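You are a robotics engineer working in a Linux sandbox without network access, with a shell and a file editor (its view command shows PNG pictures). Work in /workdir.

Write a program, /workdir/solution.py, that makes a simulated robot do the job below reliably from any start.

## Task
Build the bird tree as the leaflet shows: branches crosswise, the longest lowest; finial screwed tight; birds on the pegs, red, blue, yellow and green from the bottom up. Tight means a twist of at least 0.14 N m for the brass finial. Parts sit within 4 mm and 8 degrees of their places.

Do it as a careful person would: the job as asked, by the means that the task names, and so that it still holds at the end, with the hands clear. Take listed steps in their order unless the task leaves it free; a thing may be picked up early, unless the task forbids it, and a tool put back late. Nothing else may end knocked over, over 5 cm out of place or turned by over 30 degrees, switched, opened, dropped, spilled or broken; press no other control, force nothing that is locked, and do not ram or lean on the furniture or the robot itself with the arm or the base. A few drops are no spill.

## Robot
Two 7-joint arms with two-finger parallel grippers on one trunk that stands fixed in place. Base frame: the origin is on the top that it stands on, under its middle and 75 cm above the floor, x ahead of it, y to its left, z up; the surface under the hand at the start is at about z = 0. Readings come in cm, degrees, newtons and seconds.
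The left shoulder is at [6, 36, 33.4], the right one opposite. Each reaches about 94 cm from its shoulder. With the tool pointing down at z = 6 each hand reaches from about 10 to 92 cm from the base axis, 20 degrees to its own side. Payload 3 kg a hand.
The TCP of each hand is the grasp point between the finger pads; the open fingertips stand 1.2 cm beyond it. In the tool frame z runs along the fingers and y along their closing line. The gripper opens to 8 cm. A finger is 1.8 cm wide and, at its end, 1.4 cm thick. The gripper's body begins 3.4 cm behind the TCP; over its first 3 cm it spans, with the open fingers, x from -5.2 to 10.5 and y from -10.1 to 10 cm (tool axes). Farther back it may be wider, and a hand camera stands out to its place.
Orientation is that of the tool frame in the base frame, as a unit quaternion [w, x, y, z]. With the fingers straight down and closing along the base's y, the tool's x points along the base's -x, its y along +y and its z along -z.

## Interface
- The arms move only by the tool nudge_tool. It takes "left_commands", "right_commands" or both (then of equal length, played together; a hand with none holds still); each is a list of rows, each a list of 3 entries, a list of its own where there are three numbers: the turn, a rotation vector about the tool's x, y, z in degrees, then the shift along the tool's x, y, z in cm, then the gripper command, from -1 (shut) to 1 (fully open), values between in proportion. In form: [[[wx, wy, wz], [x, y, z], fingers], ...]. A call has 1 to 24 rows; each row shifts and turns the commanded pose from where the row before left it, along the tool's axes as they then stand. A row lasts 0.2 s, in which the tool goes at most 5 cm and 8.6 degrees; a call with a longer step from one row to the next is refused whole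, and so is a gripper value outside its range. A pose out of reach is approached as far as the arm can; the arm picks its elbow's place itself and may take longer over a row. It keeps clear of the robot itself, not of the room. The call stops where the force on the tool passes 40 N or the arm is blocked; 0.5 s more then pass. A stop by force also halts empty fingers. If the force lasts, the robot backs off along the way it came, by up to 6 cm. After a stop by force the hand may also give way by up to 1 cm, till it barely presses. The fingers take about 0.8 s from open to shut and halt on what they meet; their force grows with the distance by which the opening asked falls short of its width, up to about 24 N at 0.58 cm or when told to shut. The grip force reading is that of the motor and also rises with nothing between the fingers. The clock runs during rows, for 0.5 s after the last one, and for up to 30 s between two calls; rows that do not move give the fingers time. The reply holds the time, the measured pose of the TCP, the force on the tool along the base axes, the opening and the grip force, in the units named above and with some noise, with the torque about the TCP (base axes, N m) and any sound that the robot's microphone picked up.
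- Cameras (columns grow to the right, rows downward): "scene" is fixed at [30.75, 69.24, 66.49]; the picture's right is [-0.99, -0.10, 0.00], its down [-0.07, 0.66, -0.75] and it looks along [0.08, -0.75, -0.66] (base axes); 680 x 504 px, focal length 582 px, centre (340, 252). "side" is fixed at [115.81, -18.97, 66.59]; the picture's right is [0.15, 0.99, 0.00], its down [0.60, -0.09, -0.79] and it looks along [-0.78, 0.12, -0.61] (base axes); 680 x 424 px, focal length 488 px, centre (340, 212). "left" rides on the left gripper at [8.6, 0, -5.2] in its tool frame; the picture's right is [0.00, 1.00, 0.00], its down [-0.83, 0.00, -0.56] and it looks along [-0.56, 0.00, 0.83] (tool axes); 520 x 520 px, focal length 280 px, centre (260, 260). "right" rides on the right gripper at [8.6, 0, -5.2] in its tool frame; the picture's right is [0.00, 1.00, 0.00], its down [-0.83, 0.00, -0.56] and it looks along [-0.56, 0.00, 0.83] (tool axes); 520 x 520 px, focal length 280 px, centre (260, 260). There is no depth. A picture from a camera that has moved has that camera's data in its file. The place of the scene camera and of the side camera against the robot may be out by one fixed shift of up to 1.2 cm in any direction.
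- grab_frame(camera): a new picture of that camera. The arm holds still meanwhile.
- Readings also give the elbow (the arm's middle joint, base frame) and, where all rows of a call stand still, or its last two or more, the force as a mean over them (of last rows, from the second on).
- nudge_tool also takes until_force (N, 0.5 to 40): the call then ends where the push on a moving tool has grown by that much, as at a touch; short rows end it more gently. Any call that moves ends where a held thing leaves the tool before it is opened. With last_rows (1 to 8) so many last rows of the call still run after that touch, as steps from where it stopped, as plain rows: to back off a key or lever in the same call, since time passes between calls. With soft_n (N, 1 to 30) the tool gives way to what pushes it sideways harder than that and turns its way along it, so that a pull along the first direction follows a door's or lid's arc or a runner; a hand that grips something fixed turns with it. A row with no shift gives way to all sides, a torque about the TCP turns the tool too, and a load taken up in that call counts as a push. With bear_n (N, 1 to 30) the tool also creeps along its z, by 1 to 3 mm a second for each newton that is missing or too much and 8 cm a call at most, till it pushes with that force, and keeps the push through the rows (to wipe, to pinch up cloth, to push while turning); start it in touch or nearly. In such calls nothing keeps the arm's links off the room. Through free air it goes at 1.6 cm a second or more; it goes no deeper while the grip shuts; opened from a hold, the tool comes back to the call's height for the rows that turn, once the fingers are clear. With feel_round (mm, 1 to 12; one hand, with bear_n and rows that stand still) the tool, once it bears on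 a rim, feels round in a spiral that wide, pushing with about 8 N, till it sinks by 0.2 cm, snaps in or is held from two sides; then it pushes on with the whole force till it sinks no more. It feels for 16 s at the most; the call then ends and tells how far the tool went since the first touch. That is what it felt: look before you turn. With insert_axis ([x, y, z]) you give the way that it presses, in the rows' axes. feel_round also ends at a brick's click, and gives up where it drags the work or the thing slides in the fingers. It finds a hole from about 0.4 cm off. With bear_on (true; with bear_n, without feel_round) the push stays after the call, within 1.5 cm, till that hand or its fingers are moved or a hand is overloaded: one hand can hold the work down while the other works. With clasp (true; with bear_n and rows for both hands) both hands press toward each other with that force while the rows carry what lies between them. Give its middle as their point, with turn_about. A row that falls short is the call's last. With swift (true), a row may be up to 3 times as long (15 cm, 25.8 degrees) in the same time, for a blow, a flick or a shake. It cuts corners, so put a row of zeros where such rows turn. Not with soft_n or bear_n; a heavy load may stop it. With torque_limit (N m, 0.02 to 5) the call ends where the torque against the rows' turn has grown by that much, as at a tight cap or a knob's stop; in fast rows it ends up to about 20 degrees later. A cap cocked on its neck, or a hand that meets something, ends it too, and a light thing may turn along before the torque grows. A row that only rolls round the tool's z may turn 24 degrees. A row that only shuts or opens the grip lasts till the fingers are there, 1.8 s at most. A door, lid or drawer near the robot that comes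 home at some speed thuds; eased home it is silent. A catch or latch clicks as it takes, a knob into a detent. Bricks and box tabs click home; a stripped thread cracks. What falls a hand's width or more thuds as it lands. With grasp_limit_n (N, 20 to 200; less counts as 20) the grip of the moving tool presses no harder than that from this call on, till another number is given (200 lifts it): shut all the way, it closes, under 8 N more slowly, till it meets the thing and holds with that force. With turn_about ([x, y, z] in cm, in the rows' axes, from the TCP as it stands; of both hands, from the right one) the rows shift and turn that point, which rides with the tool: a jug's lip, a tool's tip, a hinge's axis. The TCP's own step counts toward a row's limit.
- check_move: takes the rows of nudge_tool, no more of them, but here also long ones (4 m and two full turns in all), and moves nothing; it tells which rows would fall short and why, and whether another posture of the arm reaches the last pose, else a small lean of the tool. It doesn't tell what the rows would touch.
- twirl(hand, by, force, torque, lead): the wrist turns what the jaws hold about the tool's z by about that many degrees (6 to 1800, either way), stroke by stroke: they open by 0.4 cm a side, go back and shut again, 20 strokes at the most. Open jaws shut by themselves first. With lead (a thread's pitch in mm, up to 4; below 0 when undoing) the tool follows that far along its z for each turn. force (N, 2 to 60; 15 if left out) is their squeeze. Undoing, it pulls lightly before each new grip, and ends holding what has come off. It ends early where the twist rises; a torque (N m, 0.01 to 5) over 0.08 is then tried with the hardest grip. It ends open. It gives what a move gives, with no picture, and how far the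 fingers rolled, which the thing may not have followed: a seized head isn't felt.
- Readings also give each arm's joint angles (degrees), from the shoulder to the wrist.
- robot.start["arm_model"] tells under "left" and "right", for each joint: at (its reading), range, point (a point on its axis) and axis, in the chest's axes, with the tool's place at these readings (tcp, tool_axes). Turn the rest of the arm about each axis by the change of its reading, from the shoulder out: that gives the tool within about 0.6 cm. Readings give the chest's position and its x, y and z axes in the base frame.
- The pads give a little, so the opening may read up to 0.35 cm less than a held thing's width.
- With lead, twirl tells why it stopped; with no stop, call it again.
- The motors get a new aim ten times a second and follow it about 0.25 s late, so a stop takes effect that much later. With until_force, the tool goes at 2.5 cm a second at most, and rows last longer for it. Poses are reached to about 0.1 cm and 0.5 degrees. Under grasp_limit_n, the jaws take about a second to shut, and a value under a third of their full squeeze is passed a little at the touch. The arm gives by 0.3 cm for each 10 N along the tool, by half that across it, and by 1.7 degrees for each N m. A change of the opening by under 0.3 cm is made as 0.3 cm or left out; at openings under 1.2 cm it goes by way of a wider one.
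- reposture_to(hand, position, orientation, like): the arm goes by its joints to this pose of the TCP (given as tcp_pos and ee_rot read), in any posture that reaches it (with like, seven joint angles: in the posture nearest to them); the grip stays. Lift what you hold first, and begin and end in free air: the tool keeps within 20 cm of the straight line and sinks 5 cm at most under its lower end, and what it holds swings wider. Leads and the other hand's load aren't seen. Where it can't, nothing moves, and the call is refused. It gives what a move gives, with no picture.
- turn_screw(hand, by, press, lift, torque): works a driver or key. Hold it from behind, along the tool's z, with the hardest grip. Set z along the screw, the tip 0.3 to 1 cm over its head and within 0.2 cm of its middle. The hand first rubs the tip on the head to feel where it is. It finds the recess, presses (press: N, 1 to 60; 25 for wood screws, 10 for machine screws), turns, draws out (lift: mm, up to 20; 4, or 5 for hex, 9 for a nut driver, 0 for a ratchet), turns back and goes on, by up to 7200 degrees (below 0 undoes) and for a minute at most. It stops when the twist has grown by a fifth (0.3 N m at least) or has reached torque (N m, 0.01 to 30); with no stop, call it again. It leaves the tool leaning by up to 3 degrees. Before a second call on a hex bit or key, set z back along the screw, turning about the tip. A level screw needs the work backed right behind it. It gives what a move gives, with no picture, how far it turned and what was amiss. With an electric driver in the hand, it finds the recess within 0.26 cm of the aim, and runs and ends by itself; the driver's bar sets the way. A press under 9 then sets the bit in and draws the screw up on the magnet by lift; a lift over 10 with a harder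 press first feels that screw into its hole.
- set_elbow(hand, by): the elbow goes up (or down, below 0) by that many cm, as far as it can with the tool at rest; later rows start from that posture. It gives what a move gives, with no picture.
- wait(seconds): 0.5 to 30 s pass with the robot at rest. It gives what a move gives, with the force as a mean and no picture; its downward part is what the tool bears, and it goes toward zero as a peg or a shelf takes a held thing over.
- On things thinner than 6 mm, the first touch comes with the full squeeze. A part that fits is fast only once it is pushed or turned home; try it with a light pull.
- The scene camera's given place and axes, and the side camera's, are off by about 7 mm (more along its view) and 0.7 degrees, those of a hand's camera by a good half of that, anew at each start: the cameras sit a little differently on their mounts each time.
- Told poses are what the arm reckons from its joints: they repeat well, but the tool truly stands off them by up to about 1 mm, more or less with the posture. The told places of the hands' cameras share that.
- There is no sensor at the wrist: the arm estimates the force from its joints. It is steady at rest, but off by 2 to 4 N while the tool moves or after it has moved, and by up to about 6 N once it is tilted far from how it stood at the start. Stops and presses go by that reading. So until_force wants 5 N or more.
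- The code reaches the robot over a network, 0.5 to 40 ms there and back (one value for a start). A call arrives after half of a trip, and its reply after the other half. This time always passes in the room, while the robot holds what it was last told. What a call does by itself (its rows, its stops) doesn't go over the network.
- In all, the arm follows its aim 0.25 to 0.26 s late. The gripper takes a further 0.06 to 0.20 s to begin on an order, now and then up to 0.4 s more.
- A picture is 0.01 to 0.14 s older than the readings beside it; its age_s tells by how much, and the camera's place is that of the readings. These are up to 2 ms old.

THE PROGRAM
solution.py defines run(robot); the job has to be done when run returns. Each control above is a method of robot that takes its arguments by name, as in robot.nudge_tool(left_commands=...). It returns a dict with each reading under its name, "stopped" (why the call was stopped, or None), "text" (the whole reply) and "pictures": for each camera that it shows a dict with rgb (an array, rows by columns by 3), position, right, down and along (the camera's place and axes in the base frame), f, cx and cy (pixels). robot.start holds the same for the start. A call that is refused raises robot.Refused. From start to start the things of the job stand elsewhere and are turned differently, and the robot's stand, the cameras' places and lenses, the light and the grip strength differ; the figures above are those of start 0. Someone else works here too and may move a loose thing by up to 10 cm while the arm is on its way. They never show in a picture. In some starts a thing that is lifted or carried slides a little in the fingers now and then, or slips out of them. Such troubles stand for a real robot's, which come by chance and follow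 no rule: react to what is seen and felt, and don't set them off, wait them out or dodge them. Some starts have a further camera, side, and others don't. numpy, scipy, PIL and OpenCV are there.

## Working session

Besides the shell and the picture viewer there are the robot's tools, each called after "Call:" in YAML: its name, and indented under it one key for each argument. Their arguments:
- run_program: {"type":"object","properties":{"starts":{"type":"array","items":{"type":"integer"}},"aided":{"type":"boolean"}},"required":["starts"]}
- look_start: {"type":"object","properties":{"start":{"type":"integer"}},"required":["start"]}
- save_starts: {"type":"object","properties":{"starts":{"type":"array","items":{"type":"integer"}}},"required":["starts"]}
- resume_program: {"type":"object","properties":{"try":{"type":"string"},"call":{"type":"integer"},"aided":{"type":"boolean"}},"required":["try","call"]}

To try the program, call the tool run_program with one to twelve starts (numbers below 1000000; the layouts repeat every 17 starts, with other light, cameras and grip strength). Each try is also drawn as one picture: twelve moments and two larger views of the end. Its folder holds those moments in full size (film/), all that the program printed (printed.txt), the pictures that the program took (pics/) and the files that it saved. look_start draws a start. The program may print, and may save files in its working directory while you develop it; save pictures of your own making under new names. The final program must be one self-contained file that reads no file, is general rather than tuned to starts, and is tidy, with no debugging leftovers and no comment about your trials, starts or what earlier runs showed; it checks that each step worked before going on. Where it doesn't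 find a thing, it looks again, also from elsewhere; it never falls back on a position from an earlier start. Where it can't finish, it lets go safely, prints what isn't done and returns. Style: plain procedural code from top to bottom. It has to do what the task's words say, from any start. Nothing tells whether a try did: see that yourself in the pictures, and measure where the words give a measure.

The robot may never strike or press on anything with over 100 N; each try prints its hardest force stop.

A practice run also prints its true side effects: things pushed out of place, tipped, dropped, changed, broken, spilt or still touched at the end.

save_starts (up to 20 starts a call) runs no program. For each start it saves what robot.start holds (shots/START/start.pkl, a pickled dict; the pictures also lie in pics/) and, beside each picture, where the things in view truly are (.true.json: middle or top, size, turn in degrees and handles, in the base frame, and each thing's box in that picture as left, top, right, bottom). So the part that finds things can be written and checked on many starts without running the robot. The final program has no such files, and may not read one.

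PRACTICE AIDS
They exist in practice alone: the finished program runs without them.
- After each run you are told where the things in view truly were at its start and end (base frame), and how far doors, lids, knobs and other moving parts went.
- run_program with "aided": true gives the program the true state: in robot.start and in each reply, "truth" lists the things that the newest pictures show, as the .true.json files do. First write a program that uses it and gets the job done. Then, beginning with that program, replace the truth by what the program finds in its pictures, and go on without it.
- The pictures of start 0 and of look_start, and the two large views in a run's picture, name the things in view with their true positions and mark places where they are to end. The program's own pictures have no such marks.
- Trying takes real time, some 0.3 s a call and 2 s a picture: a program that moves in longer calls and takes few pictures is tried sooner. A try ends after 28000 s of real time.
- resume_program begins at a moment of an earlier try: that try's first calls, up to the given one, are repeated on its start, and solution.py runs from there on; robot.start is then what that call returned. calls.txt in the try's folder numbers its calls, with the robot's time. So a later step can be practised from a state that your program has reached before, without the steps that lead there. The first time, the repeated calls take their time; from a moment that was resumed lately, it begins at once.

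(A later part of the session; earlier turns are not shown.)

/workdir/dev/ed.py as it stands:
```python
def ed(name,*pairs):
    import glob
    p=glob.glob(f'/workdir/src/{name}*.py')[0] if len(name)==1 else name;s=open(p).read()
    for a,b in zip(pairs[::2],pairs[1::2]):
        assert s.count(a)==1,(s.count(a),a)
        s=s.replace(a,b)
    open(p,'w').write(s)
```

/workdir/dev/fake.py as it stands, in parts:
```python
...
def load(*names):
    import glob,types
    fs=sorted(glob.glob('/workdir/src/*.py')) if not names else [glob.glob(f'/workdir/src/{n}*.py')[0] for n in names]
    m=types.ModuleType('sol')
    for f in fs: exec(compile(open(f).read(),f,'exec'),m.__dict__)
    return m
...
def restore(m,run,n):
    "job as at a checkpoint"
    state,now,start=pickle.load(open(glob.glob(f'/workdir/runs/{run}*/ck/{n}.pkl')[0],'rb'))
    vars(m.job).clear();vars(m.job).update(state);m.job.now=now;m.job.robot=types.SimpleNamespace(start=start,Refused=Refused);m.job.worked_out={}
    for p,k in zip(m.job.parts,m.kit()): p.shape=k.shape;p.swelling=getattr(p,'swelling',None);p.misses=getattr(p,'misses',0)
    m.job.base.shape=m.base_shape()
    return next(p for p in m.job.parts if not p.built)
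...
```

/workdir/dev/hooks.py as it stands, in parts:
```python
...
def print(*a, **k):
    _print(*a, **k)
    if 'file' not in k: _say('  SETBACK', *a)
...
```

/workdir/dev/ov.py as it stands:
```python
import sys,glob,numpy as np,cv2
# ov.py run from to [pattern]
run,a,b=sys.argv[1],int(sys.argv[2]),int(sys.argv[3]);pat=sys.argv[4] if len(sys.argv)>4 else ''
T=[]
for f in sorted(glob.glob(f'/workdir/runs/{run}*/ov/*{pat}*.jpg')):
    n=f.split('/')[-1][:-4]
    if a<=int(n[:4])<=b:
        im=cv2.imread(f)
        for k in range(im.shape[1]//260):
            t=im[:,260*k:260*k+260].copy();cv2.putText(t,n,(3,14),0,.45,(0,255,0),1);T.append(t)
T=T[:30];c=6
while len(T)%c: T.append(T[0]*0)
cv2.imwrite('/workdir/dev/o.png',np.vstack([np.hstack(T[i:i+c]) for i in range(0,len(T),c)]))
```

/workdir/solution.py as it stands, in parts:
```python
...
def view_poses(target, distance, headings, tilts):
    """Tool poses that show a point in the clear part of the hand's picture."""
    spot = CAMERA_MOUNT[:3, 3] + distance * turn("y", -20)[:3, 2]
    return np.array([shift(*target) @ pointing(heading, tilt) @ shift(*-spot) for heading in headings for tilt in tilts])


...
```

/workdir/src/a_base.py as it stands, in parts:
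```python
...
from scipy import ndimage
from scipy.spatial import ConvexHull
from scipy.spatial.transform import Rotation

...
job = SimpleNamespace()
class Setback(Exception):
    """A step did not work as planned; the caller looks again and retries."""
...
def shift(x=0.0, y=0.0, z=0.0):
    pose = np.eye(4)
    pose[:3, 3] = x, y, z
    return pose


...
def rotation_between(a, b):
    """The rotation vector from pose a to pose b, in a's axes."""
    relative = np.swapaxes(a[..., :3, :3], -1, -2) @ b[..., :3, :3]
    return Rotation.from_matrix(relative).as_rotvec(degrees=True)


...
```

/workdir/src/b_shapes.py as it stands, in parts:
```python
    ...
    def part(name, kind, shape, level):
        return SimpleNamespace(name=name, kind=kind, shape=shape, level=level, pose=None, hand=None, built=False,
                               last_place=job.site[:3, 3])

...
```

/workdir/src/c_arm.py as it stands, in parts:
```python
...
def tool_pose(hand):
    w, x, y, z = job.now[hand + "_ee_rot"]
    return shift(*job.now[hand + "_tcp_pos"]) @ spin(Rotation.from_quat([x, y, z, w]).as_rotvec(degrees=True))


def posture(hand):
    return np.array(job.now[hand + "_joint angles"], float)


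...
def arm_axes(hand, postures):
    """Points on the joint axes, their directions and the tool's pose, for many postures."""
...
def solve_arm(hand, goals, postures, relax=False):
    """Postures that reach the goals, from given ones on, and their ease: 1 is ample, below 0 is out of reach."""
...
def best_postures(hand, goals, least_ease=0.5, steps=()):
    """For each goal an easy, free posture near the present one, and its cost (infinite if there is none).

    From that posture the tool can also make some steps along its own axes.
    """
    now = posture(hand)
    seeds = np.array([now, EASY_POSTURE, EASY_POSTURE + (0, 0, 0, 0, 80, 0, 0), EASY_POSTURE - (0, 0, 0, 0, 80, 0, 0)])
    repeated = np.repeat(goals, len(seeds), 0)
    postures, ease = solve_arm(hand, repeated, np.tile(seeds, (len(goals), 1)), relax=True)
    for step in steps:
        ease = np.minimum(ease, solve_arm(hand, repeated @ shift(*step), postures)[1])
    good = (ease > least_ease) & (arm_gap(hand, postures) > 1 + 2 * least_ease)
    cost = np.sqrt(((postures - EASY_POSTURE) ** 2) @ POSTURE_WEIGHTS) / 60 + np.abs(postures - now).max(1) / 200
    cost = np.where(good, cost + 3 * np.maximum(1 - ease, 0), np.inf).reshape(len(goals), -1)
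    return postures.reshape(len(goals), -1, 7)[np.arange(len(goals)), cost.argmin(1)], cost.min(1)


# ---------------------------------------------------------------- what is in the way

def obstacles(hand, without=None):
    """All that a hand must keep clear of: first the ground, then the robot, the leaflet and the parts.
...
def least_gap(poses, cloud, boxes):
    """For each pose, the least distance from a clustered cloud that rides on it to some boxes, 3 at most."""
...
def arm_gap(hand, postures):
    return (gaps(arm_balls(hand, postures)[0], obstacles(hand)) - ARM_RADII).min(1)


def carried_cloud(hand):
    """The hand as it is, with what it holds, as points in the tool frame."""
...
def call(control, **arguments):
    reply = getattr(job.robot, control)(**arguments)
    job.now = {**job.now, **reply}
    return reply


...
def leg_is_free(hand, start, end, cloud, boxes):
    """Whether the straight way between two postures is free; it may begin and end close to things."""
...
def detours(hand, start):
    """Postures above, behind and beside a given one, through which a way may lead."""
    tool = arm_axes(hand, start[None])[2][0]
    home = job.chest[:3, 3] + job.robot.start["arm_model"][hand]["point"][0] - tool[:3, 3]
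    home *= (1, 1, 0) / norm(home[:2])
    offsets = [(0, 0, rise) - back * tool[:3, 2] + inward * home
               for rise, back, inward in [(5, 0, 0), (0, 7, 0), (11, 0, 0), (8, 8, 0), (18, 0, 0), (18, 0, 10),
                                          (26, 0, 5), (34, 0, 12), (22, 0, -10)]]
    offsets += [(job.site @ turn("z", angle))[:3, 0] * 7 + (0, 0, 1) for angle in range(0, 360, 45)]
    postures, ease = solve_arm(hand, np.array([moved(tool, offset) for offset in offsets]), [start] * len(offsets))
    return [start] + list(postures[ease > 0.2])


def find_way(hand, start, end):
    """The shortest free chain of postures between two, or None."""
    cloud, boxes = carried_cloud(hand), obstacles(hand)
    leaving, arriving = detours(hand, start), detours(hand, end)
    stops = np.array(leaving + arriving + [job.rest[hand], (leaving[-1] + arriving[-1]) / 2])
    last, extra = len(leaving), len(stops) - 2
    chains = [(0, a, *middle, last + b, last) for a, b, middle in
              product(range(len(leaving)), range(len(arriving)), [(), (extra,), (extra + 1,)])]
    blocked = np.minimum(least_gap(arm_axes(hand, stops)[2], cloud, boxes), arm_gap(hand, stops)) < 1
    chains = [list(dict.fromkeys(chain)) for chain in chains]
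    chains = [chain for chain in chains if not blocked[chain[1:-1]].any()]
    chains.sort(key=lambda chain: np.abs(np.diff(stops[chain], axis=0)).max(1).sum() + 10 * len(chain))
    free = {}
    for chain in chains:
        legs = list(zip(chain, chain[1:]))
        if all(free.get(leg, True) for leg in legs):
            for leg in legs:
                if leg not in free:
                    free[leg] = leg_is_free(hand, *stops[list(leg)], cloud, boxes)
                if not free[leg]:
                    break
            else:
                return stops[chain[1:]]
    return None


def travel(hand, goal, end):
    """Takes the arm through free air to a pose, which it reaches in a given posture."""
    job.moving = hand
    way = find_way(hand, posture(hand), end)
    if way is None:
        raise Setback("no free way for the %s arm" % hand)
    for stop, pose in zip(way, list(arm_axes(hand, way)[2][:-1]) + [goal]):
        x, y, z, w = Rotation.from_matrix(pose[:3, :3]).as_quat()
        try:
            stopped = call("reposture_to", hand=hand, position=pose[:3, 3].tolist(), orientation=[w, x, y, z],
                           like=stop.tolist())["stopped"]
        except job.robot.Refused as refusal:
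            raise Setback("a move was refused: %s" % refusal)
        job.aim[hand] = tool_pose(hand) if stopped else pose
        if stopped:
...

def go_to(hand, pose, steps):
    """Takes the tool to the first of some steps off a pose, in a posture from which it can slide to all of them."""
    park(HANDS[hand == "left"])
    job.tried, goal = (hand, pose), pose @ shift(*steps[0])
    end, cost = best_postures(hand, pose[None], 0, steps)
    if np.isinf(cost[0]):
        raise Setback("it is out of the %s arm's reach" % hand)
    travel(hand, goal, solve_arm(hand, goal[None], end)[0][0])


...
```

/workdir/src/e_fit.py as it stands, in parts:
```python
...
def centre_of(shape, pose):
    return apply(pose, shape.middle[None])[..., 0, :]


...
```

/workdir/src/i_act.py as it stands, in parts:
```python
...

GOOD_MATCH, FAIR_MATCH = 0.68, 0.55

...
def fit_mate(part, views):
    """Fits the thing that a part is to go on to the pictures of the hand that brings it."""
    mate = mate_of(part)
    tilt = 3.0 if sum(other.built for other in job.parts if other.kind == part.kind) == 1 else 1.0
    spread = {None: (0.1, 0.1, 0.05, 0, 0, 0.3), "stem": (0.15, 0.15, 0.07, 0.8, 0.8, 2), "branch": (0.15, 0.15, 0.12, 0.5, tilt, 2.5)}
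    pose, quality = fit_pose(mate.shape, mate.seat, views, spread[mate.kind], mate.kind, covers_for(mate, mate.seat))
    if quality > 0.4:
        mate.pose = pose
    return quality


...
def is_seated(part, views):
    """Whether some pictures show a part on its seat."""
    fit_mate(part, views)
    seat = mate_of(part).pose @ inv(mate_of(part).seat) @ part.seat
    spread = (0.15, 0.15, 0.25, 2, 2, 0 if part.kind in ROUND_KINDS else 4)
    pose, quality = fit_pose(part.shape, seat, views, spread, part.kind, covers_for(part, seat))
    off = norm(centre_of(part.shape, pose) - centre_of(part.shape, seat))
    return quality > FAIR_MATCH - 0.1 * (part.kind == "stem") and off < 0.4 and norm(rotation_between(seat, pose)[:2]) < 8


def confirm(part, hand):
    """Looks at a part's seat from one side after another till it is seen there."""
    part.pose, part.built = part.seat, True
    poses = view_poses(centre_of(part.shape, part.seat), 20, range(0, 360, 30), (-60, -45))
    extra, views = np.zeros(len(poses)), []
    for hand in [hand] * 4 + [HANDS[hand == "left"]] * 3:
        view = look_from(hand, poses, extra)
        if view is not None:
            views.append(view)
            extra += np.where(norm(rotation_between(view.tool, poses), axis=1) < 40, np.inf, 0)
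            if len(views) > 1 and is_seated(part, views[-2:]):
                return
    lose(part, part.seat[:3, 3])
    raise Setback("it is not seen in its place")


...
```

```bash
cd /workdir/dev; python - <<'EOF'
from ed import ed
ed('i','''    return quality > FAIR_MATCH - 0.1 * (part.kind == "stem") and off < 0.4 and norm(rotation_between(seat, pose)[:2]) < 8
''','''    return quality > POOR_MATCH and off < 0.45 and norm(rotation_between(seat, pose)[:2]) < 8
''','GOOD_MATCH, FAIR_MATCH = 0.68, 0.55','GOOD_MATCH, FAIR_MATCH, POOR_MATCH = 0.68, 0.55, 0.42',
'''    if quality > 0.4:
        mate.pose''','''    if quality > POOR_MATCH:
        mate.pose''',
'''    poses = view_poses(centre_of(part.shape, part.seat), 20, range(0, 360, 30), (-60, -45))
    extra, views = np.zeros(len(poses)), []
''','''    middle, headings = centre_of(part.shape, part.seat), range(0, 360, 30)
    poses = np.vstack([view_poses(middle, 20, headings, (-60, -45)), view_poses(middle, 27, headings, (-50, -25))])
    extra, views = np.repeat([0.0, 3.0], len(poses) // 2), []
''')
EOF
sect(){ awk -v n="$2" '/=== /{f=index($0,n)} f' ../runs/$1/log.txt | grep -v "changed by as much\| sag \|mount$" | sed -E 's/ +/ /g; s/\[ /[/g; s/ [0-9]+s\]/]/; s/([ [-])0\./\1./g' | cut -c1-${3:-130}; }; declare -f sect > sect.sh; sect 016_start26 "second red"; sect 016_start29 "first yellow"
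```

```text
[384] === second red bird [-2.37 43.3 1.2 ] lean 0 real 1555
[384] grasp right w3.5 g3.7 c8.4 (-2.0 42.7 3.8 h164 t-22 r7) [3s]
[389] refit second red bird q0.78/0.78 moved [-.05 -.02 . ] rot 0 
[389] grasp right w3.5 g3.7 c7.6 (-2.1 42.7 3.8 h165 t-22 r7) [0s]
[391] feel (-2.1 42.7 3.8 h165 t-22 r7) short .00 off [.02 .01 .03] F [.8, -.2, .4] w5.27
[394] in hand q0.74 w3.31 d[-.03 .11 -.07] r[1.49 -.94 -.27] 
[394] seat (-.8 -10.5 10.9 h67 t-22 r9) drop .0
[400] in hand q0.66 w3.31 d[. . .] r[-.06 .13 -.4 ] 
[400] mate q0.71 d[-.03 .13 -.1 ] r[-.17 -1.46 -.26] 
[400] seat None
[400] SETBACK second red bird: it cannot go on as it is held
[400] seat None
[400] put_down
[404] feel (4.2 29.3 3.8 h156 t-23 r8) short .00 off [.02 .02 -.02] F [1.3, -1.0, .2] w3.29
[406] put_down done None 
[406] grasp left w2.8 g0.3 c4.1 (4.1 29.7 3.0 h112 t-38 r0) [2s]
[412] refit second red bird q0.77/0.77 moved [.05 .01 -. ] rot 0 
[412] grasp left w2.8 g0.3 c3.5 (4.2 29.8 3.0 h112 t-38 r0) [0s]
[414] feel (4.2 29.8 3.0 h112 t-38 r0) short .00 off [.05 . .01] F [2.1, 1.0, 2.5] w4.48
[417] in hand q0.61 w2.54 d[.01 .02 -.03] r[.08 1.66 .03] 
[417] seat (-.4 -10.2 10.3 h23 t-34 r2) drop .0
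[417] SETBACK second red bird: no free way for the left arm
[417] seat (-.4 -10.2 10.3 h23 t-34 r2) drop .0
[417] SETBACK second red bird: no free way for the left arm
[417] seat None
[417] put_down
[420] feel (4.3 29.9 3.0 h172 t-36 r0) short .00 off [.02 .02 .01] F [1.8, .3, 2.9] w2.54
[422] put_down done None 
[422] grasp right w2.8 g0.3 c3.7 (3.9 30.2 3.0 h-60 t-38 r0) [3s]
[429] refit second red bird q0.73/0.73 moved [-.06 -.04 . ] rot 0 
[429] grasp right w2.8 g0.3 c2.7 (3.8 30.3 2.9 h-67 t-30 r0) [0s]
[431] feel (3.8 30.3 2.9 h-67 t-30 r0) short .00 off [.04 . .04] F [-2.8, -.5, 1.7] w4.5
[434] in hand q0.75 w2.56 d[-.01 .04 -.03] r[.81 .61 1.55] 
[434] seat (0.1 -10.3 10.3 h143 t-28 r-1) drop .0
[440] in hand q0.73 w2.56 d[-. -. .] r[-.01 -.23 -.02] 
[440] mate q0.75 d[-.01 -.02 .17] r[.72 -.22 . ] 
[440] seat (0.1 -10.3 10.5 h143 t-28 r-1) drop .0
[444] feel (0.1 -10.3 10.6 h143 t-28 r-1) short .00 off [.05 .03 -.05] F [.4, -.7, 1.4] w2.56
[445] in hand q0.70 w2.56 d[.01 . . ] r[-.09 .19 -.25] 
[451] mate q0.68 d[-.01 -.03 -.15] r[-.58 3.43 -.03] 
[451] seated True q0.75 d[.02 .07 .16] r[-.27 -1.4 1.62] 
[480] === first yellow bird [15.9 15.37 2.02] lean 107 real 1793
[480] grasp right w3.5 g2.6 c6.0 (17.7 15.9 1.8 h10 t17 r-1) [1s]
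[481] SETBACK first yellow bird: it is out of the right arm's reach
[481] grasp right w3.5 g2.6 c8.0 (17.7 15.9 1.8 h10 t17 r-1) [1s]
[482] SETBACK first yellow bird: it is out of the right arm's reach
[482] grasp left w3.5 g1.8 c9.7 (17.5 16.0 2.1 h-165 t3 r-13) lay [11s]
[488] refit first yellow bird q0.67/0.67 moved [-.26 .11 -.39] rot 15 
[488] grasp left w3.5 g2.4 c9.2 (17.4 16.1 1.9 h-169 t-3 r-7) lay [8s]
[491] feel (17.4 16.1 1.9 h-169 t-3 r-7) short .00 off [.01 .02 -.02] F [2.6, .1, 2.8] w5.0
[494] in hand q0.65 w3.3 d[-.02 -.02 -.03] r[-.32 .55 .18] 
[494] seat None
[494] put_down
[497] feel (4.6 26.0 3.5 h131 t-3 r-7) short .00 off [.03 .06 .02] F [2.4, -.7, 1.9] w3.3
[499] put_down done None 
[499] grasp right w3.5 g1.8 c4.5 (4.7 26.0 3.5 h-48 t4 r15) [1s]
[506] refit first yellow bird q0.53/0.78 moved [.42 -.21 -.11] rot 15 
[506] grasp right w3.5 g2.4 c5.0 (5.1 25.6 3.3 h-48 t19 r6) [0s]
[509] feel (5.1 25.6 3.3 h-48 t19 r6) short .00 off [.04 .09 -. ] F [.2, -1.3, -1.0] w5.34
[512] in hand q0.68 w3.26 d[.13 .04 .19] r[1.49 .93 .56] 
[512] seat (-.3 -7.4 18.3 h96 t-89 r8) drop .0
[517] in hand q0.75 w3.26 d[.02 -. -. ] r[-.23 -.2 -.11] 
[517] mate q0.60 d[-.04 .05 -.02] r[-.11 1.26 -1.69] 
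[517] seat (-.5 -7.4 18.1 h96 t-91 r7) drop .0
[521] feel (-.5 -7.4 18.1 h96 t-91 r7) short .00 off [-.02 -.02 .01] F [.5, -.7, 2.3] w3.26
[522] in hand q0.77 w3.26 d[. -. -.01] r[.02 -.48 .24] 
[529] mate q0.53 d[-.04 .03 .05] r[.22 2.28 -.34] 
[529] seated True q0.67 d[-.01 .02 .01] r[-.26 -1.27 -.12] 
```

```bash
cd /workdir/dev; cat d6.py; . ./sect.sh; sect 016_start30 "first blue" | head -12; sect 016_start34 "first green" | head -9; ls ../runs/016_start30/ck ../runs/016_start34/ck | tr '\n' ' '
```

```text
from fake import *
import sys
np.set_printoptions(precision=0,suppress=True,linewidth=200)
m=load()
for run,n in [a.split(':') for a in sys.argv[1:]]:
    restore(m,run,int(n));part=[p for p in m.job.parts if p.hand][0];m.job.failed=[]
    def call(c,**k):
        print(c);raise SystemExit
    def travel(hand,goal,end):
        w=m.find_way(hand,m.posture(hand),end);print(run,n,hand,'\n',m.posture(hand),m.tool_pose(hand)[:3,3])
        p=m.posture(hand)
        for q in w:
            T=m.arm_axes(hand,np.linspace(p,q,20))[2][:,:3,3];L=np.linspace(T[0],T[-1],20)
            print(' ',q,T[-1],'dev %.0f sink %.1f gap %.1f'%(np.linalg.norm(T-L,axis=1).max(),L[:,2].min()-T[:,2].min(),m.arm_gap(hand,np.linspace(p,q,20)).min()));p=q
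        raise KeyError
    m.call=call;m.travel=travel;m.job.worked_out={}
    try: m.mount(part)
    except KeyError: pass
    print("done",m.job.failed and len(m.job.failed))
print(np.array(m.job.robot.start['arm_model']['left']['range']).T)
[491] === first blue bird [-3.24 39.19 1.2 ] lean 0 real 1733
[491] grasp right w2.8 g0.3 c4.9 (-3.4 39.1 3.0 h22 t-30 r0) [2s]
[494] SETBACK first blue bird: no free way for the right arm
[494] grasp right w2.8 g0.3 c6.9 (-3.4 39.1 3.0 h22 t-30 r0) [1s]
[495] SETBACK first blue bird: no free way for the right arm
[495] grasp right w3.5 g1.4 c7.5 (-2.8 39.1 3.4 h-83 t23 r7) stand [3s]
[501] refit first blue bird q0.79/0.79 moved [.02 -.05 . ] rot 1 
[501] grasp right w3.5 g1.4 c6.8 (-2.8 39.1 3.4 h-82 t23 r7) stand [0s]
[503] feel (-2.8 39.1 3.4 h-82 t23 r7) short .00 off [-.02 -.01 .03] F [-.5, -.1, -1.4] w5.33
[506] in hand q0.77 w3.35 d[-.02 .05 -.04] r[.39 .58 -.7 ] 
[506] seat None
[506] put_down
[537] === first green bird [-.51 13.55 1.2 ] lean 0 real 1832
[537] grasp left w2.8 g0.3 c4.5 (-.8 13.7 2.9 h-38 t-45 r0) [1s]
[539] SETBACK first green bird: no free way for the left arm
[539] grasp right w3.5 g1.4 c4.8 (-.5 14.1 3.3 h-151 t-45 r-7) [2s]
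[545] refit first green bird q0.74/0.74 moved [.01 -.01 . ] rot 0 
[545] grasp right w3.5 g1.4 c4.4 (-.5 14.1 3.3 h-151 t-45 r-7) [0s]
[547] feel (-.5 14.1 3.3 h-151 t-45 r-7) short .00 off [.01 -.01 .03] F [.4, 1.5, .1] w5.33
[550] in hand q0.68 w3.31 d[. .01 -.01] r[-.18 .29 .11] 
[550] seat (-5.3 .3 23.0 h-90 t-45 r-7) drop .0
../runs/016_start30/ck: 119.pkl 135.pkl 153.pkl 164.pkl 181.pkl 196.pkl 213.pkl 223.pkl 242.pkl 271.pkl 287.pkl 298.pkl 316.pkl 327.pkl 343.pkl 354.pkl 371.pkl 392.pkl 405.pkl 411.pkl 426.pkl 443.pkl 453.pkl 459.pkl 475.pkl 491.pkl 506.pkl 523.pkl 539.pkl 550.pkl 569.pkl 581.pkl 59.pkl 598.pkl 608.pkl 624.pkl 635.pkl 652.pkl 668.pkl 679.pkl 69.pkl 696.pkl 87.pkl 97.pkl  ../runs/016_start34/ck: 109.pkl 128.pkl 138.pkl 155.pkl 165.pkl 182.pkl 192.pkl 209.pkl 220.pkl 237.pkl 248.pkl 264.pkl 275.pkl 292.pkl 302.pkl 320.pkl 333.pkl 354.pkl 364.pkl 381.pkl 392.pkl 409.pkl 419.pkl 436.pkl 448.pkl 466.pkl 478.pkl 495.pkl 510.pkl 521.pkl 537.pkl 550.pkl 567.pkl 578.pkl 59.pkl 595.pkl 69.pkl 99.pkl 
```

```bash
cd /workdir/dev; cat > d11.py <<'EOF'
from fake import *
np.set_printoptions(precision=1,suppress=True,linewidth=200)
m=load();J=m.job
for run,n in [a.split(':') for a in sys.argv[1:]]:
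    part=restore(m,run,int(n));J.failed=[];J.worked_out={}
    for p in J.parts:
        if p.hand: part=p
    def fake_call(c,**k):
        h=k.get('hand')
        if c=='nudge_tool':
            key=[x for x in k if x.endswith('commands')][0];J.now[key.split('_')[0]+'_width']=4*(k[key][-1][2]+1)
        if c=='reposture_to':
            J.now[h+'_joint angles']=k['like'];J.now[h+'_tcp_pos']=k['position'];J.now[h+'_ee_rot']=k['orientation']
        if c=='grab_frame': raise KeyError
        return {'stopped':None}
    fw=m.__dict__.setdefault('_fw',m.find_way)
    def find_way(hand,a,b):
        w=fw(hand,a,b);print(run,n,hand,a.round(),'->',b.round(),'way',None if w is None else len(w))
        if w is None:
            cloud,boxes=m.carried_cloud(hand),m.obstacles(hand)
            for nm,q in (('start',a),('end',b)):
                d=np.array(m.detours(hand,q));T=m.arm_axes(hand,d)[2]
                print(' ',nm,(np.linalg.inv(J.site)@T[0])[:3,3],'n',len(d),'gap',m.least_gap(T,cloud,boxes),'arm',m.arm_gap(hand,d))
                print('    free out',''.join(str(int(m.leg_is_free(hand,q,x,cloud,boxes))) for x in d[1:]),'to rest',''.join(str(int(m.leg_is_free(hand,x,J.rest[hand],cloud,boxes))) for x in d))
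        return w
    m.find_way=find_way;m.call=fake_call
    try: (m.mount if part.hand else m.pick_up)(part)
    except KeyError: print('ok')
    except m.Setback as e: print(e)
print(np.array(J.robot.start['arm_model']['left']['range']).T,J.rest)
EOF
OMP_NUM_THREADS=1 python d11.py 016_start26:417 016_start30:491 016_start34:537
```

```text
016_start26 417 left [ 31.  42.  -0.  98. -22.  73. -24.] -> [ 64.  45.  -4.  82. -39.  54. -72.] way None
  start [ 4.1 29.8  6. ] n 18 gap [2.7 3.  3.  3.  3.  3.  3.  3.  3.  3.  3.  3.  3.  3.  3.  3.  2.5 3. ] arm [ 9.1 11.4 10.4 12.4 12.4 12.4 12.5 12.5 12.5 12.3 12.3 12.4 12.4 11.6  7.3  3.6  5.1  9.1]
    free out 11111111111111111 to rest 111111111111111111
  end [-3.7 -7.9 15.8] n 17 gap [ 0.9  2.2  3.   3.  -1.4 -0.5  1.4 -0.5 -1.1 -0.4 -0.5 -0.5  1.9  3.   3.   3.   2.2] arm [ 3.4  0.2  0.5 -4.1 -3.7 -4.1  2.9 -4.6  1.4  3.4  6.1  7.4  7.2  5.9  2.3 -0.6 -0.1]
    free out 1111000000011110 to rest 00000011100000000
no free way for the left arm
016_start30 491 left [ 64.  28.   4. 106. -52.  66. -51.] -> [-10. -43.  -0. 141.  -0.  82. -10.] way 2
016_start30 491 right [-10. -43.  -1. 141.  -0.  82. -10.] -> [  66.   26.   17.  128. -100.   13.  -71.] way None
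  start [-30.4 -24.5  44. ] n 18 gap [3. 3. 3. 3. 3. 3. 3. 3. 3. 3. 3. 3. 3. 3. 3. 3. 3. 3.] arm [12.4 12.4 12.4 12.4 12.4 12.4 12.4 12.4 12.5 12.5 12.4 12.4 12.3 12.3 12.4 12.4 12.4 12.5]
    free out 11111111111111111 to rest 111111111111111111
  end [-7.9 40.7  9.1] n 18 gap [ 1.   0.5  1.8 -0.6  1.3 -1.5 -0.9  0.6 -1.4 -6.4 -1.8 -3.5 -3.3  0.6 -1.2 -1.2  2.6  3. ] arm [-0.6 -0.6 -4.1 -4.  -6.6 -8.7 -6.7 -7.2 -5.9 -5.5  3.7  1.7 -2.  -4.9 -5.7 -6.4 -1.   3.3]
    free out 01111000111111101 to rest 000000001000000000
no free way for the right arm
016_start34 537 right [ 39.  44.   5.  63.   8. 117.  15.] -> [-10. -43.  -0. 141.  -0.  82. -10.] way 1
016_start34 537 left [-10. -43.  -1. 141.  -0.  82. -10.] -> [ 54.   6.  12. 161. -94.  44. -19.] way None
  start [29.1 34.8 44. ] n 18 gap [3. 3. 3. 3. 3. 3. 3. 3. 3. 3. 3. 3. 3. 3. 3. 3. 3. 3.] arm [12.4 12.4 12.4 12.4 12.4 12.4 12.3 12.4 12.4 12.5 12.4 12.4 12.3 12.3 12.3 12.4 12.4 12.4]
    free out 11111111111111111 to rest 111111111111111111
  end [-2.7 19.3  7.9] n 13 gap [ 3.   3.   3.   3.   3.   3.   3.   2.4  1.8  0.3  1.8  1.2 -0.3] arm [ 1.4  1.4 -2.6  1.4  1.4  6.6  5.8  8.4 -2.9 -5.1 -0.2  4.8  7.8]
    free out 010000111111 to rest 0011111001000
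no free way for the left arm
[[-164.  -99. -164.    6. -164.  -33. -209.]
 [ 164.   99.  164.  174.  164.  179.  119.]] {'left': array([-10.3, -42.8,  -0.2, 141.3,  -0.2,  81.6, -10.5]), 'right': array([-10.3, -42.8,  -0.2, 141.2,  -0.2,  81.6, -10.4])}
```

```bash
cd /workdir/dev; cat > p1.py <<'EOF'
from ed import ed
import re
s=open('/workdir/src/c_arm.py').read()
a=s.index('def find_way(');b=s.index('def go_to(')
s=s[:a]+'''def find_way(hand, start, end):
    """The shortest free chain of postures between two, or None."""
    cloud, boxes = carried_cloud(hand), obstacles(hand)
    stops = np.vstack([job.rest[hand], *(detours(hand, around) for around in (start, end, (start + end) / 2))])
    roomy = np.minimum(least_gap(arm_axes(hand, stops)[2], cloud, boxes), arm_gap(hand, stops)) > 1
    stops = np.vstack([start, end, stops[roomy]])
    lengths, free = np.abs(stops[:, None] - stops).max(2) + 10, np.eye(len(stops), dtype=bool)
    while True:
        onward = dijkstra(lengths, indices=1, return_predecessors=True)[1]
        if onward[0] < 0:
            return None
        chain = [0]
        while chain[-1] != 1:
            chain.append(onward[chain[-1]])
        for a, b in zip(chain, chain[1:]):
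            free[a, b] = free[a, b] or leg_is_free(hand, stops[a], stops[b], cloud, boxes)
            if not free[a, b]:
                lengths[a, b] = lengths[b, a] = np.inf
                break
        else:
            return stops[chain[1:]]


def reposture(hand, pose, like):
    """Takes the arm by its joints to a pose; false if the robot refuses."""
    x, y, z, w = Rotation.from_matrix(pose[:3, :3]).as_quat()
    try:
        stopped = call("reposture_to", hand=hand, position=pose[:3, 3].tolist(), orientation=[w, x, y, z],
                       like=like.tolist())["stopped"]
    except job.robot.Refused:
        return False
    job.aim[hand] = tool_pose(hand) if stopped else pose
    if stopped:
        raise Setback(stopped)
    return True


def travel(hand, goal, end):
    """Takes the arm through free air to a pose, which it reaches in a given posture; a refused leg is halved."""
    job.moving = hand
    way = find_way(hand, posture(hand), end)
    if way is None:
        raise Setback("no free way for the %s arm" % hand)
    for stop, pose in zip(way, [*arm_axes(hand, way)[2][:-1], goal]):
        if not reposture(hand, pose, stop):
            halfway = (posture(hand) + stop) / 2
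            if not (reposture(hand, arm_axes(hand, halfway[None])[2][0], halfway) and reposture(hand, pose, stop)):
                raise Setback("the %s arm refused a move" % hand)


'''+s[b:]
open('/workdir/src/c_arm.py','w').write(s)
ed('c','''    """Postures above, behind and beside a given one, through which a way may lead."""''','''    """A posture and others above, behind and beside it, through which a way may lead."""''',
'''    return [start] + list(postures[ease > 0.2])''','''    return np.vstack([start, postures[ease > 0.2]])''',
'''    for step in steps:
        ease = np.minimum(ease, solve_arm(hand, repeated @ shift(*step), postures)[1])
    good = (ease > least_ease) & (arm_gap(hand, postures) > 1 + 2 * least_ease)
''','''    good = (ease > least_ease) & (arm_gap(hand, postures) > 1 + 2 * least_ease)
    for step in steps:
        if good.any():
            stepped, stepped_ease = solve_arm(hand, repeated[good] @ shift(*step), postures[good])
            ease[good] = np.minimum(ease[good], stepped_ease)
            good[good] = (stepped_ease > least_ease) & (arm_gap(hand, stepped) > 1 + least_ease)
''')
ed('a','from scipy.spatial import ConvexHull\n','from scipy.sparse.csgraph import dijkstra\nfrom scipy.spatial import ConvexHull\n')
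ed('d11.py',"        w=fw(hand,a,b);print(run,n,hand,a.round(),'->',b.round(),'way',None if w is None else len(w))","        import time;t=time.time();w=fw(hand,a,b);print(run,n,hand,a.round(),'->',b.round(),'way',None if w is None else len(w),round(time.time()-t,1),'s')")
EOF
PYTHONPATH=. python p1.py; OMP_NUM_THREADS=1 python d11.py 016_start26:417 016_start30:491 016_start34:537 016_start29:69 | head -20; . ./sect.sh; sect 016_start29 "first blue" | head -22; sect 016_start33 "second yellow" | head -30
```

```text
016_start30 491 left [ 64.  28.   4. 106. -52.  66. -51.] -> [-10. -43.  -0. 141.  -0.  82. -10.] way 2 0.1 s
016_start30 491 right [-10. -43.  -1. 141.  -0.  82. -10.] -> [ 53.  33.  24. 115.  20.  34. -85.] way 2 0.1 s
ok
016_start34 537 right [ 39.  44.   5.  63.   8. 117.  15.] -> [ 60.  47.   3.  86. -15.  92.  -2.] way 1 0.0 s
ok
[393] === first blue bird [14.89 20.43 .02] lean 0 real 1617
[393] grasp left w3.5 g3.7 c8.1 (14.7 21.1 2.6 h-38 t-30 r7) [1s]
[399] refit first blue bird q0.71/0.71 moved [-.01 .07 -.11] rot 1 
[399] grasp left w3.5 g2.4 c9.0 (14.8 21.1 2.5 h-24 t-15 r7) stand [1s]
[401] feel (14.8 21.1 2.5 h-24 t-15 r7) short .00 off [-1.38 -1.22 .78] F [2.4, 1.0, 3.1] w5.3
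[403] SETBACK first blue bird: the jaws did not close on it as they should
[404] grasp left w3.5 g1.4 c7.0 (15.1 20.9 2.1 h164 t-15 r-7) stand [3s]
[410] refit first blue bird q0.09/0.31 LOST 
[410] find [('first blue bird', 'q0.81 [16.11 18.38 . ] ')] [.81] [1s]
[410] grasp left w1.7 g6.2 c11.3 (16.0 18.4 3.6 h146 t-15 r0) stand [0s]
[410] SETBACK first blue bird: it lies otherwise than it did
[410] grasp left w3.5 g3.3 c8.8 (16.5 18.1 2.2 h78 t0 r-7) stand [3s]
[415] refit first blue bird q0.79/0.79 moved [. . .] rot 0 
[415] grasp left w3.5 g3.3 c8.5 (16.5 18.1 2.2 h78 t0 r-7) stand [0s]
[417] feel (16.5 18.1 2.2 h78 t0 r-7) short .00 off [.01 .02 .01] F [1.8, -1.5, 3.3] w5.27
[420] in hand q0.72 w3.26 d[-. -.02 .01] r[-.51 .76 -.75] 
[420] seat None
[420] put_down
[423] feel (4.4 25.8 3.5 h82 t1 r-8) short .00 off [.04 .05 -. ] F [2.2, .7, 2.5] w3.26
[425] put_down done None 
[425] grasp left w2.8 g0.3 c2.8 (4.2 25.9 3.0 h150 t-38 r0) [3s]
[430] refit first blue bird q0.77/0.77 moved [-.02 .01 -. ] rot 0 
[518] === second yellow bird [15.5 16.96 . ] lean 0 real 1852
[518] grasp left w2.8 g0.2 c6.3 (15.5 17.0 1.5 h162 t0 r0) stand [3s]
[524] refit second yellow bird q0.79/0.79 moved [-.04 .07 . ] rot 0 
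[524] grasp left w2.8 g0.2 c6.4 (15.5 17.0 1.5 h162 t0 r0) stand [0s]
[526] feel (15.5 17.0 1.5 h162 t0 r0) short .00 off [.04 -.01 -. ] F [3.1, .3, -2.4] w3.39
[529] in hand q0.70 w2.55 d[-.02 .02 -.03] r[-.17 -.72 -.55] 
[529] seat None
[529] put_down
[533] feel (-9.0 18.0 2.7 h120 t-1 r-0) short .00 off [-.01 -.03 .05] F [1.1, .8, -.8] w2.55
[535] put_down done None 
[535] grasp left w3.5 g1.0 c4.2 (-9.0 18.4 3.0 h0 t0 r7) [3s]
[540] refit second yellow bird q0.81/0.81 moved [-.02 -.04 . ] rot 0 
[540] grasp left w3.5 g1.0 c3.9 (-9.0 18.4 3.0 h-0 t0 r7) [1s]
[542] feel (-9.0 18.4 3.0 h-0 t0 r7) short .00 off [-.01 .03 -.01] F [.6, .4, -.4] w5.34
[544] SETBACK second yellow bird: the jaws did not close on it as they should
[545] grasp right w3.5 g1.6 c5.2 (-9.0 18.4 3.0 h7 t0 r7) [4s]
[552] refit second yellow bird q0.81/0.81 moved [-.03 .39 . ] rot 0 
[552] grasp right w3.5 g1.6 c5.3 (-9.0 18.7 3.0 h7 t0 r7) [0s]
[554] feel (-9.0 18.7 3.0 h7 t0 r7) short .00 off [. -.03 .08] F [.5, 2.1, -.5] w5.34
[556] SETBACK second yellow bird: the jaws did not close on it as they should
[557] grasp right w3.5 g1.8 c5.9 (-9.1 18.8 3.8 h179 t7 r-7) [2s]
[562] refit second yellow bird q0.80/0.80 moved [-.08 .53 . ] rot 0 
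[562] grasp right w3.5 g1.8 c5.4 (-9.2 19.4 3.8 h180 t7 r-7) [0s]
[564] feel (-9.2 19.4 3.8 h180 t7 r-7) short .00 off [-.03 -. .01] F [.4, 2.4, .1] w5.28
[567] in hand q0.72 w3.33 d[.01 -.03 -.01] r[.12 .24 -.36] 
[567] seat (-.5 -6.1 19.9 h-90 t2 r-6) drop .0
[573] in hand q0.75 w3.33 d[-.01 -. . ] r[-. .32 -.44] 
[573] mate q0.70 d[-. -.08 -.02] r[.31 .5 -.14] 
[573] seat (-.6 -6.2 19.8 h-90 t3 r-6) drop .0
[577] feel (-.6 -6.2 19.9 h-90 t3 r-6) short .00 off [-. -.06 .01] F [.2, 1.5, .4] w3.33Traceback (most recent call last):
  File "/workdir/dev/d11.py", line 5, in <module>
    part=restore(m,run,int(n));J.failed=[];J.worked_out={}
  File "/workdir/dev/fake.py", line 66, in restore
    state,now,start=pickle.load(open(glob.glob(f'/workdir/runs/{run}*/ck/{n}.pkl')[0],'rb'))
                                     ~~~~~~~~~~~~~~~~~~~~~~~~~~~~~~~~~~~~~~~~~~~~~^^^
IndexError: list index out of range
```

```bash
cd /workdir/dev; python ov.py 016_start33 538 570; grep -h "in hand.* w3\.[0-9]" ../runs/01[56]*/log.txt | grep -o " w3\.[0-9]*" | sort | uniq -c | tr '\n' ' '; echo; for f in ../runs/01[56]*/log.txt; do grep -B3 "in hand\|did not close" $f | awk '/grasp .* w3\.5/{g=$0} /in hand|did not close/{if(g!=""){sub(/.*w3.5/,"",g); print g, ($0 ~ /did not/ ? "FAIL" : $7)}; g=""} /grasp .* w[^3]/{g=""}'; done | sed -E 's/ +/ /g; s/\[[0-9]+s\]//; s/c[0-9.]+ \([-0-9.]+ [-0-9.]+/z/' | sort | tr '\n' ';'
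```

```text
      9  w3.0       1  w3.01       1  w3.17       2  w3.25       4  w3.26       3  w3.27      13  w3.28       2  w3.29      14  w3.3      35  w3.31      12  w3.32      19  w3.33      12  w3.34       8  w3.35       7  w3.36       2  w3.37       4  w3.38       2  w3.65 
 g1.0 z 3.0 h-0 t0 r7)  FAIL; g1.0 z 3.0 h-100 t0 r-7)  d[; g1.0 z 3.0 h127 t-30 r-7)  d[-0.02; g1.0 z 3.0 h41 t0 r7)  d[-0.02; g1.0 z 3.0 h41 t0 r7)  d[-0.03; g1.0 z 3.1 h132 t-38 r-7)  d[; g1.0 z 3.1 h158 t0 r7)  d[-0.01; g1.4 z 2.2 h-106 t-30 r7)  d[-0.01; g1.4 z 2.2 h-170 t-15 r7) stand  d[-0.03; g1.4 z 2.2 h10 t-30 r-7)  d[0.; g1.4 z 2.2 h153 t-22 r-7)  d[; g1.4 z 2.2 h163 t15 r-7)  d[; g1.4 z 3.3 h-151 t-45 r-7)  d[; g1.4 z 3.4 h-164 t-30 r7)  d[; g1.4 z 3.4 h-165 t-30 r7)  d[-0.03; g1.4 z 3.4 h-174 t-30 r-7)  d[-0.02; g1.4 z 3.4 h-174 t-38 r-7)  d[-0.02; g1.4 z 3.4 h-177 t7 r7)  d[-0.06; g1.4 z 3.4 h-25 t-30 r7)  d[; g1.4 z 3.4 h-45 t-22 r-7)  d[; g1.4 z 3.4 h-82 t23 r7) stand  d[-0.02; g1.4 z 3.4 h112 t-30 r-7)  d[-0.; g1.4 z 3.4 h133 t-22 r7)  d[0.03; g1.4 z 3.4 h160 t-30 r7)  d[; g1.4 z 3.4 h24 t-7 r7)  d[-0.03; g1.6 z 1.9 h-172 t-7 r7) stand  d[0.02; g1.6 z 3.0 h7 t0 r7)  FAIL; g1.8 z 2.6 h168 t7 r7)  d[-0.05; g1.8 z 3.5 h147 t2 r-15)  d[0.06; g1.8 z 3.5 h167 t2 r14)  d[0.06; g1.8 z 3.5 h86 t3 r-15)  d[0.1; g1.8 z 3.8 h155 t-22 r-7)  d[0.01; g1.8 z 3.8 h180 t7 r-7)  d[; g2.0 z 1.8 h15 t5 r5) lay  d[-0.05; g2.0 z 2.2 h-3 t23 r-7) stand  d[-0.03; g2.0 z 3.4 h-18 t-22 r7)  d[-0.02; g2.4 z 1.9 h-165 t-2 r-8) lay  d[-0.01; g2.4 z 1.9 h-169 t-3 r-7) lay  d[-0.02; g2.4 z 2.2 h176 t-27 r-8) lay  d[0.04; g2.4 z 2.3 h-21 t10 r8)  d[; g2.4 z 2.3 h177 t-19 r-8) lay  d[0.02; g2.4 z 2.5 h-24 t-15 r7) stand  FAIL; g2.4 z 3.3 h-48 t19 r6)  d[0.13; g2.4 z 3.3 h60 t28 r-7)  d[; g2.4 z 3.6 h-108 t-45 r-7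)  d[; g2.4 z 3.8 h-133 t-22 r-7)  d[-0.01; g2.6 z 2.2 h177 t-22 r7)  d[; g2.6 z 3.4 h-100 t-30 r-7)  d[; g3.0 z 1.9 h3 t20 r0) stand  d[-0.; g3.0 z 2.9 h72 t18 r-1)  d[-0.; g3.0 z 3.8 h-100 t-22 r-7)  d[-0.; g3.3 z 2.2 h1 t-38 r-7)  d[-0.; g3.3 z 2.2 h107 t-22 r-7)  d[; g3.3 z 2.2 h78 t0 r-7) stand  d[-0.; g3.7 z 2.5 h-74 t-38 r-7)  d[-0.01; g3.7 z 2.6 h-31 t-22 r7)  d[; g3.7 z 3.8 h165 t-22 r7)  d[-0.03;
```

View /workdir/dev/o.png

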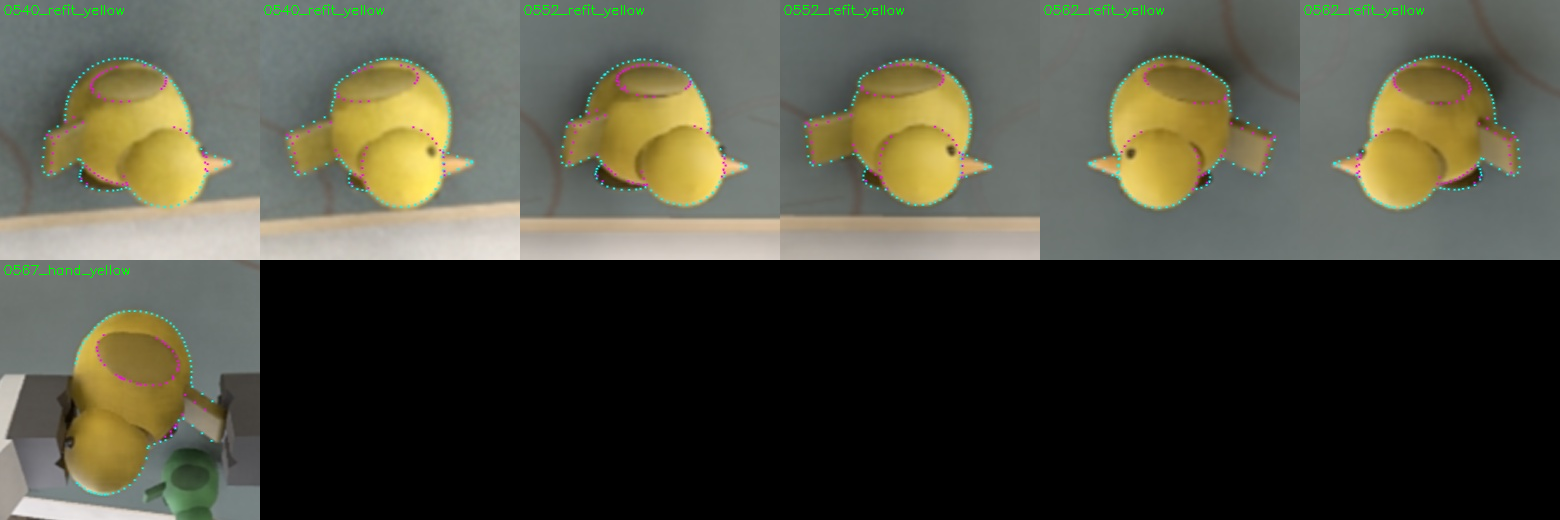

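```bash
cd /workdir; cat > solution.py <<'EOF'
def run(robot):
    def go(rows):
        r = robot.nudge_tool(left_commands=rows); print(r['stopped'], r['left_tcp_pos'], '|', r['text'][:420].replace('\n', ' / '), [k for k in r if k not in robot.start]); return r
    go([[[0,0,0],[-4,0,0],1]]*10)
    go([[[0,0,0],[0,0,0],1]]*2)
    go([[[0,0,0],[3,0,0],1]]*1+[[[0,0,0],[0,0,0],1]])
EOF
```

```text
(no output)
```

Call:
resume_program:
  try: "016_start29"
  call: 1

```text
start 29: the program ran to its end; ended at 8 s after 3 calls; force stops 0; side effects: none; picture: runs/017_start29/film.png
truly, at the start (base frame, cm): square tree stem middle [41.7, -44.0, 2.5], turned -66.0 degrees; wooden spacer middle [63.3, -12.4, 2.8], turned -69.0 degrees; perching bird middle [49.4, 5.5, 3.1], turned -24.0 degrees; perching bird middle [48.3, 26.5, 3.1], turned -54.0 degrees; perching bird middle [40.9, 23.3, 3.1], turned 91.0 degrees; wooden spacer middle [70.1, -10.0, 1.6], turned 131.0 degrees; long branch middle [52.3, -41.5, 2.2], turned 90.0 degrees; perching bird middle [67.7, 3.8, 1.9], turned -16.0 degrees; longest branch middle [47.0, -47.0, 2.2], turned 90.0 degrees; wooden spacer middle [57.4, 22.5, 2.8], turned -102.0 degrees; perching bird middle [70.3, -1.1, 1.1], turned -134.0 degrees; perching bird middle [40.9, 17.2, 3.1], turned -169.0 degrees; perching bird middle [39.4, 10.6, 3.1], turned -29.0 degrees; wooden spacer middle [68.3, 20.2, 1.6], turned -84.0 degrees; shortest branch middle [64.8, -44.4, 2.2], turned -109.0 degrees; perching bird middle [51.8, -3.1, 3.1], turned 29.0 degrees
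truly, at the end (base frame, cm): square tree stem middle [41.7, -44.0, 2.5], turned -66.0 degrees; wooden spacer middle [63.3, -12.4, 2.8], turned -69.0 degrees; perching bird middle [49.4, 5.5, 3.1], turned -24.0 degrees; perching bird middle [48.3, 26.5, 3.1], turned -54.0 degrees; perching bird middle [40.9, 23.3, 3.1], turned 91.0 degrees; wooden spacer middle [70.1, -10.0, 1.6], turned 131.0 degrees; long branch middle [52.3, -41.5, 2.2], turned 90.0 degrees; perching bird middle [67.7, 3.8, 1.9], turned -16.0 degrees; longest branch middle [47.0, -47.0, 2.2], turned 90.0 degrees; wooden spacer middle [57.4, 22.5, 2.8], turned -102.0 degrees; perching bird middle [70.3, -1.1, 1.1], turned -134.0 degrees; perching bird middle [40.9, 17.2, 3.1], turned -169.0 degrees; perching bird middle [39.4, 10.6, 3.1], turned -29.0 degrees; wooden spacer middle [68.3, 20.2, 1.6], turned -84.0 degrees; shortest branch middle [64.8, -44.4, 2.2], turned -109.0 degrees; perching bird middle [51.8, -3.1, 3.1], turned 29.0 degrees
None [78.03, 41.99, 43.86] | time: 5.6 / left_tcp_pos: [78.03, 41.99, 43.86] / left_ee_rot: [-0.001, 0.001, 1.0, 0.001] / left_ft_force: [1.7, -1.0, 0.8] / left_wrist_torque: [-0.06, 0.1, 0.01] / left_width: 7.99 / left_gripper_force: 0.0 / left_joint angles: [-5.9, 37.7, 2.3, 47.8, -1.5, 94.5, -4.3] / left_elbow: [31.81, 38.3, 53.4] / right_tcp_pos: [38.0, -37.98, 31.42] / right_ee_rot: [0.0, 0.0, 1.0, -0.001] / right_ft_force: [0.5, 0.2, -0.5] / right_wrist_torque: [ ["left joints allow a turn about the tool's z of"]
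None [78.03, 41.98, 43.96] | time: 6.6 / left_tcp_pos: [78.03, 41.98, 43.96] / left_ee_rot: [0.0, 0.001, 1.0, 0.002] / left_ft_force: [1.5, -0.7, 0.3] / left_mean force: [1.64, -0.84, 0.34] / left_wrist_torque: [-0.03, 0.09, 0.0] / left_width: 7.99 / left_gripper_force: 0.1 / left_joint angles: [-5.9, 37.7, 2.3, 47.8, -1.5, 94.5, -4.3] / left_elbow: [31.71, 38.29, 53.41] / right_tcp_pos: [37.99, -37.97, 31.41] / right_ee_rot: [0.0, 0.0, 1.0, -0.001] / right_ft_force: [ ['left_mean force', 'right_mean force', "left joints allow a turn about the tool's z of"]
None [75.01, 42.03, 44.01] | time: 7.7 / left_tcp_pos: [75.01, 42.03, 44.01] / left_ee_rot: [0.0, 0.0, 1.0, 0.001] / left_ft_force: [3.4, 0.1, 0.1] / left_wrist_torque: [0.01, 0.45, 0.02] / left_width: 7.99 / left_gripper_force: 0.0 / left_joint angles: [-6.5, 27.3, 2.3, 64.7, -1.2, 88.1, -4.5] / left_elbow: [27.7, 38.1, 57.7] / right_tcp_pos: [38.0, -37.94, 31.41] / right_ee_rot: [0.0, 0.0, 1.0, -0.001] / right_ft_force: [1.1, 1.1, -0.9] / right_wrist_torque: [0.06, 0 ["left joints allow a turn about the tool's z of"]
```

```bash
cd /workdir; cat > solution.py <<'EOF'
def run(robot):
    def go(rows):
        r = robot.nudge_tool(left_commands=rows); print(r['stopped'], r['left_tcp_pos'], r['left_ee_rot'], [l[:200] for l in r['text'].split('\n') if not l.startswith(('left_', 'right_', 'chest', 'time'))]); return r
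    go([[[0,0,0],[-4,0,0],1]]*15)
    go([[[0,0,0],[0,0,0],1]]*2)
    go([[[0,0,0],[3,0,0],1]]*1+[[[0,0,0],[0,0,0],1]])
EOF
```

```text
(no output)
```

Call:
resume_program:
  try: "016_start29"
  call: 1

```text
start 29: the program ran to its end; ended at 8 s after 3 calls; force stops 0; side effects: none; picture: runs/018_start29/film.png
truly, at the start (base frame, cm): square tree stem middle [41.7, -44.0, 2.5], turned -66.0 degrees; wooden spacer middle [63.3, -12.4, 2.8], turned -69.0 degrees; perching bird middle [49.4, 5.5, 3.1], turned -24.0 degrees; perching bird middle [48.3, 26.5, 3.1], turned -54.0 degrees; perching bird middle [40.9, 23.3, 3.1], turned 91.0 degrees; wooden spacer middle [70.1, -10.0, 1.6], turned 131.0 degrees; long branch middle [52.3, -41.5, 2.2], turned 90.0 degrees; perching bird middle [67.7, 3.8, 1.9], turned -16.0 degrees; longest branch middle [47.0, -47.0, 2.2], turned 90.0 degrees; wooden spacer middle [57.4, 22.5, 2.8], turned -102.0 degrees; perching bird middle [70.3, -1.1, 1.1], turned -134.0 degrees; perching bird middle [40.9, 17.2, 3.1], turned -169.0 degrees; perching bird middle [39.4, 10.6, 3.1], turned -29.0 degrees; wooden spacer middle [68.3, 20.2, 1.6], turned -84.0 degrees; shortest branch middle [64.8, -44.4, 2.2], turned -109.0 degrees; perching bird middle [51.8, -3.1, 3.1], turned 29.0 degrees
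truly, at the end (base frame, cm): square tree stem middle [41.7, -44.0, 2.5], turned -66.0 degrees; wooden spacer middle [63.3, -12.4, 2.8], turned -69.0 degrees; perching bird middle [49.4, 5.5, 3.1], turned -24.0 degrees; perching bird middle [48.3, 26.5, 3.1], turned -54.0 degrees; perching bird middle [40.9, 23.3, 3.1], turned 91.0 degrees; wooden spacer middle [70.1, -10.0, 1.6], turned 131.0 degrees; long branch middle [52.3, -41.5, 2.2], turned 90.0 degrees; perching bird middle [67.7, 3.8, 1.9], turned -16.0 degrees; longest branch middle [47.0, -47.0, 2.2], turned 90.0 degrees; wooden spacer middle [57.4, 22.5, 2.8], turned -102.0 degrees; perching bird middle [70.3, -1.1, 1.1], turned -134.0 degrees; perching bird middle [40.9, 17.2, 3.1], turned -169.0 degrees; perching bird middle [39.4, 10.6, 3.1], turned -29.0 degrees; wooden spacer middle [68.3, 20.2, 1.6], turned -84.0 degrees; shortest branch middle [64.8, -44.4, 2.2], turned -109.0 degrees; perching bird middle [51.8, -3.1, 3.1], turned 29.0 degrees
None [79.37, 42.03, 43.94] [0.0, 0.001, 1.0, 0.002] ['left hand out of reach, approached as far as the arm can: row 11 (row 11: the arm is stretched; short by 2.7 cm and 0.0 degrees)', "left joints allow a turn about the tool's z of: [210.0, -120.0]"]
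None [79.35, 42.02, 43.97] [0.0, 0.001, 1.0, 0.002] ["left joints allow a turn about the tool's z of: [210.0, -120.0]"]
None [76.3, 41.98, 44.03] [0.001, 0.0, 1.0, 0.002] ["left joints allow a turn about the tool's z of: [210.0, -130.0]"]
```

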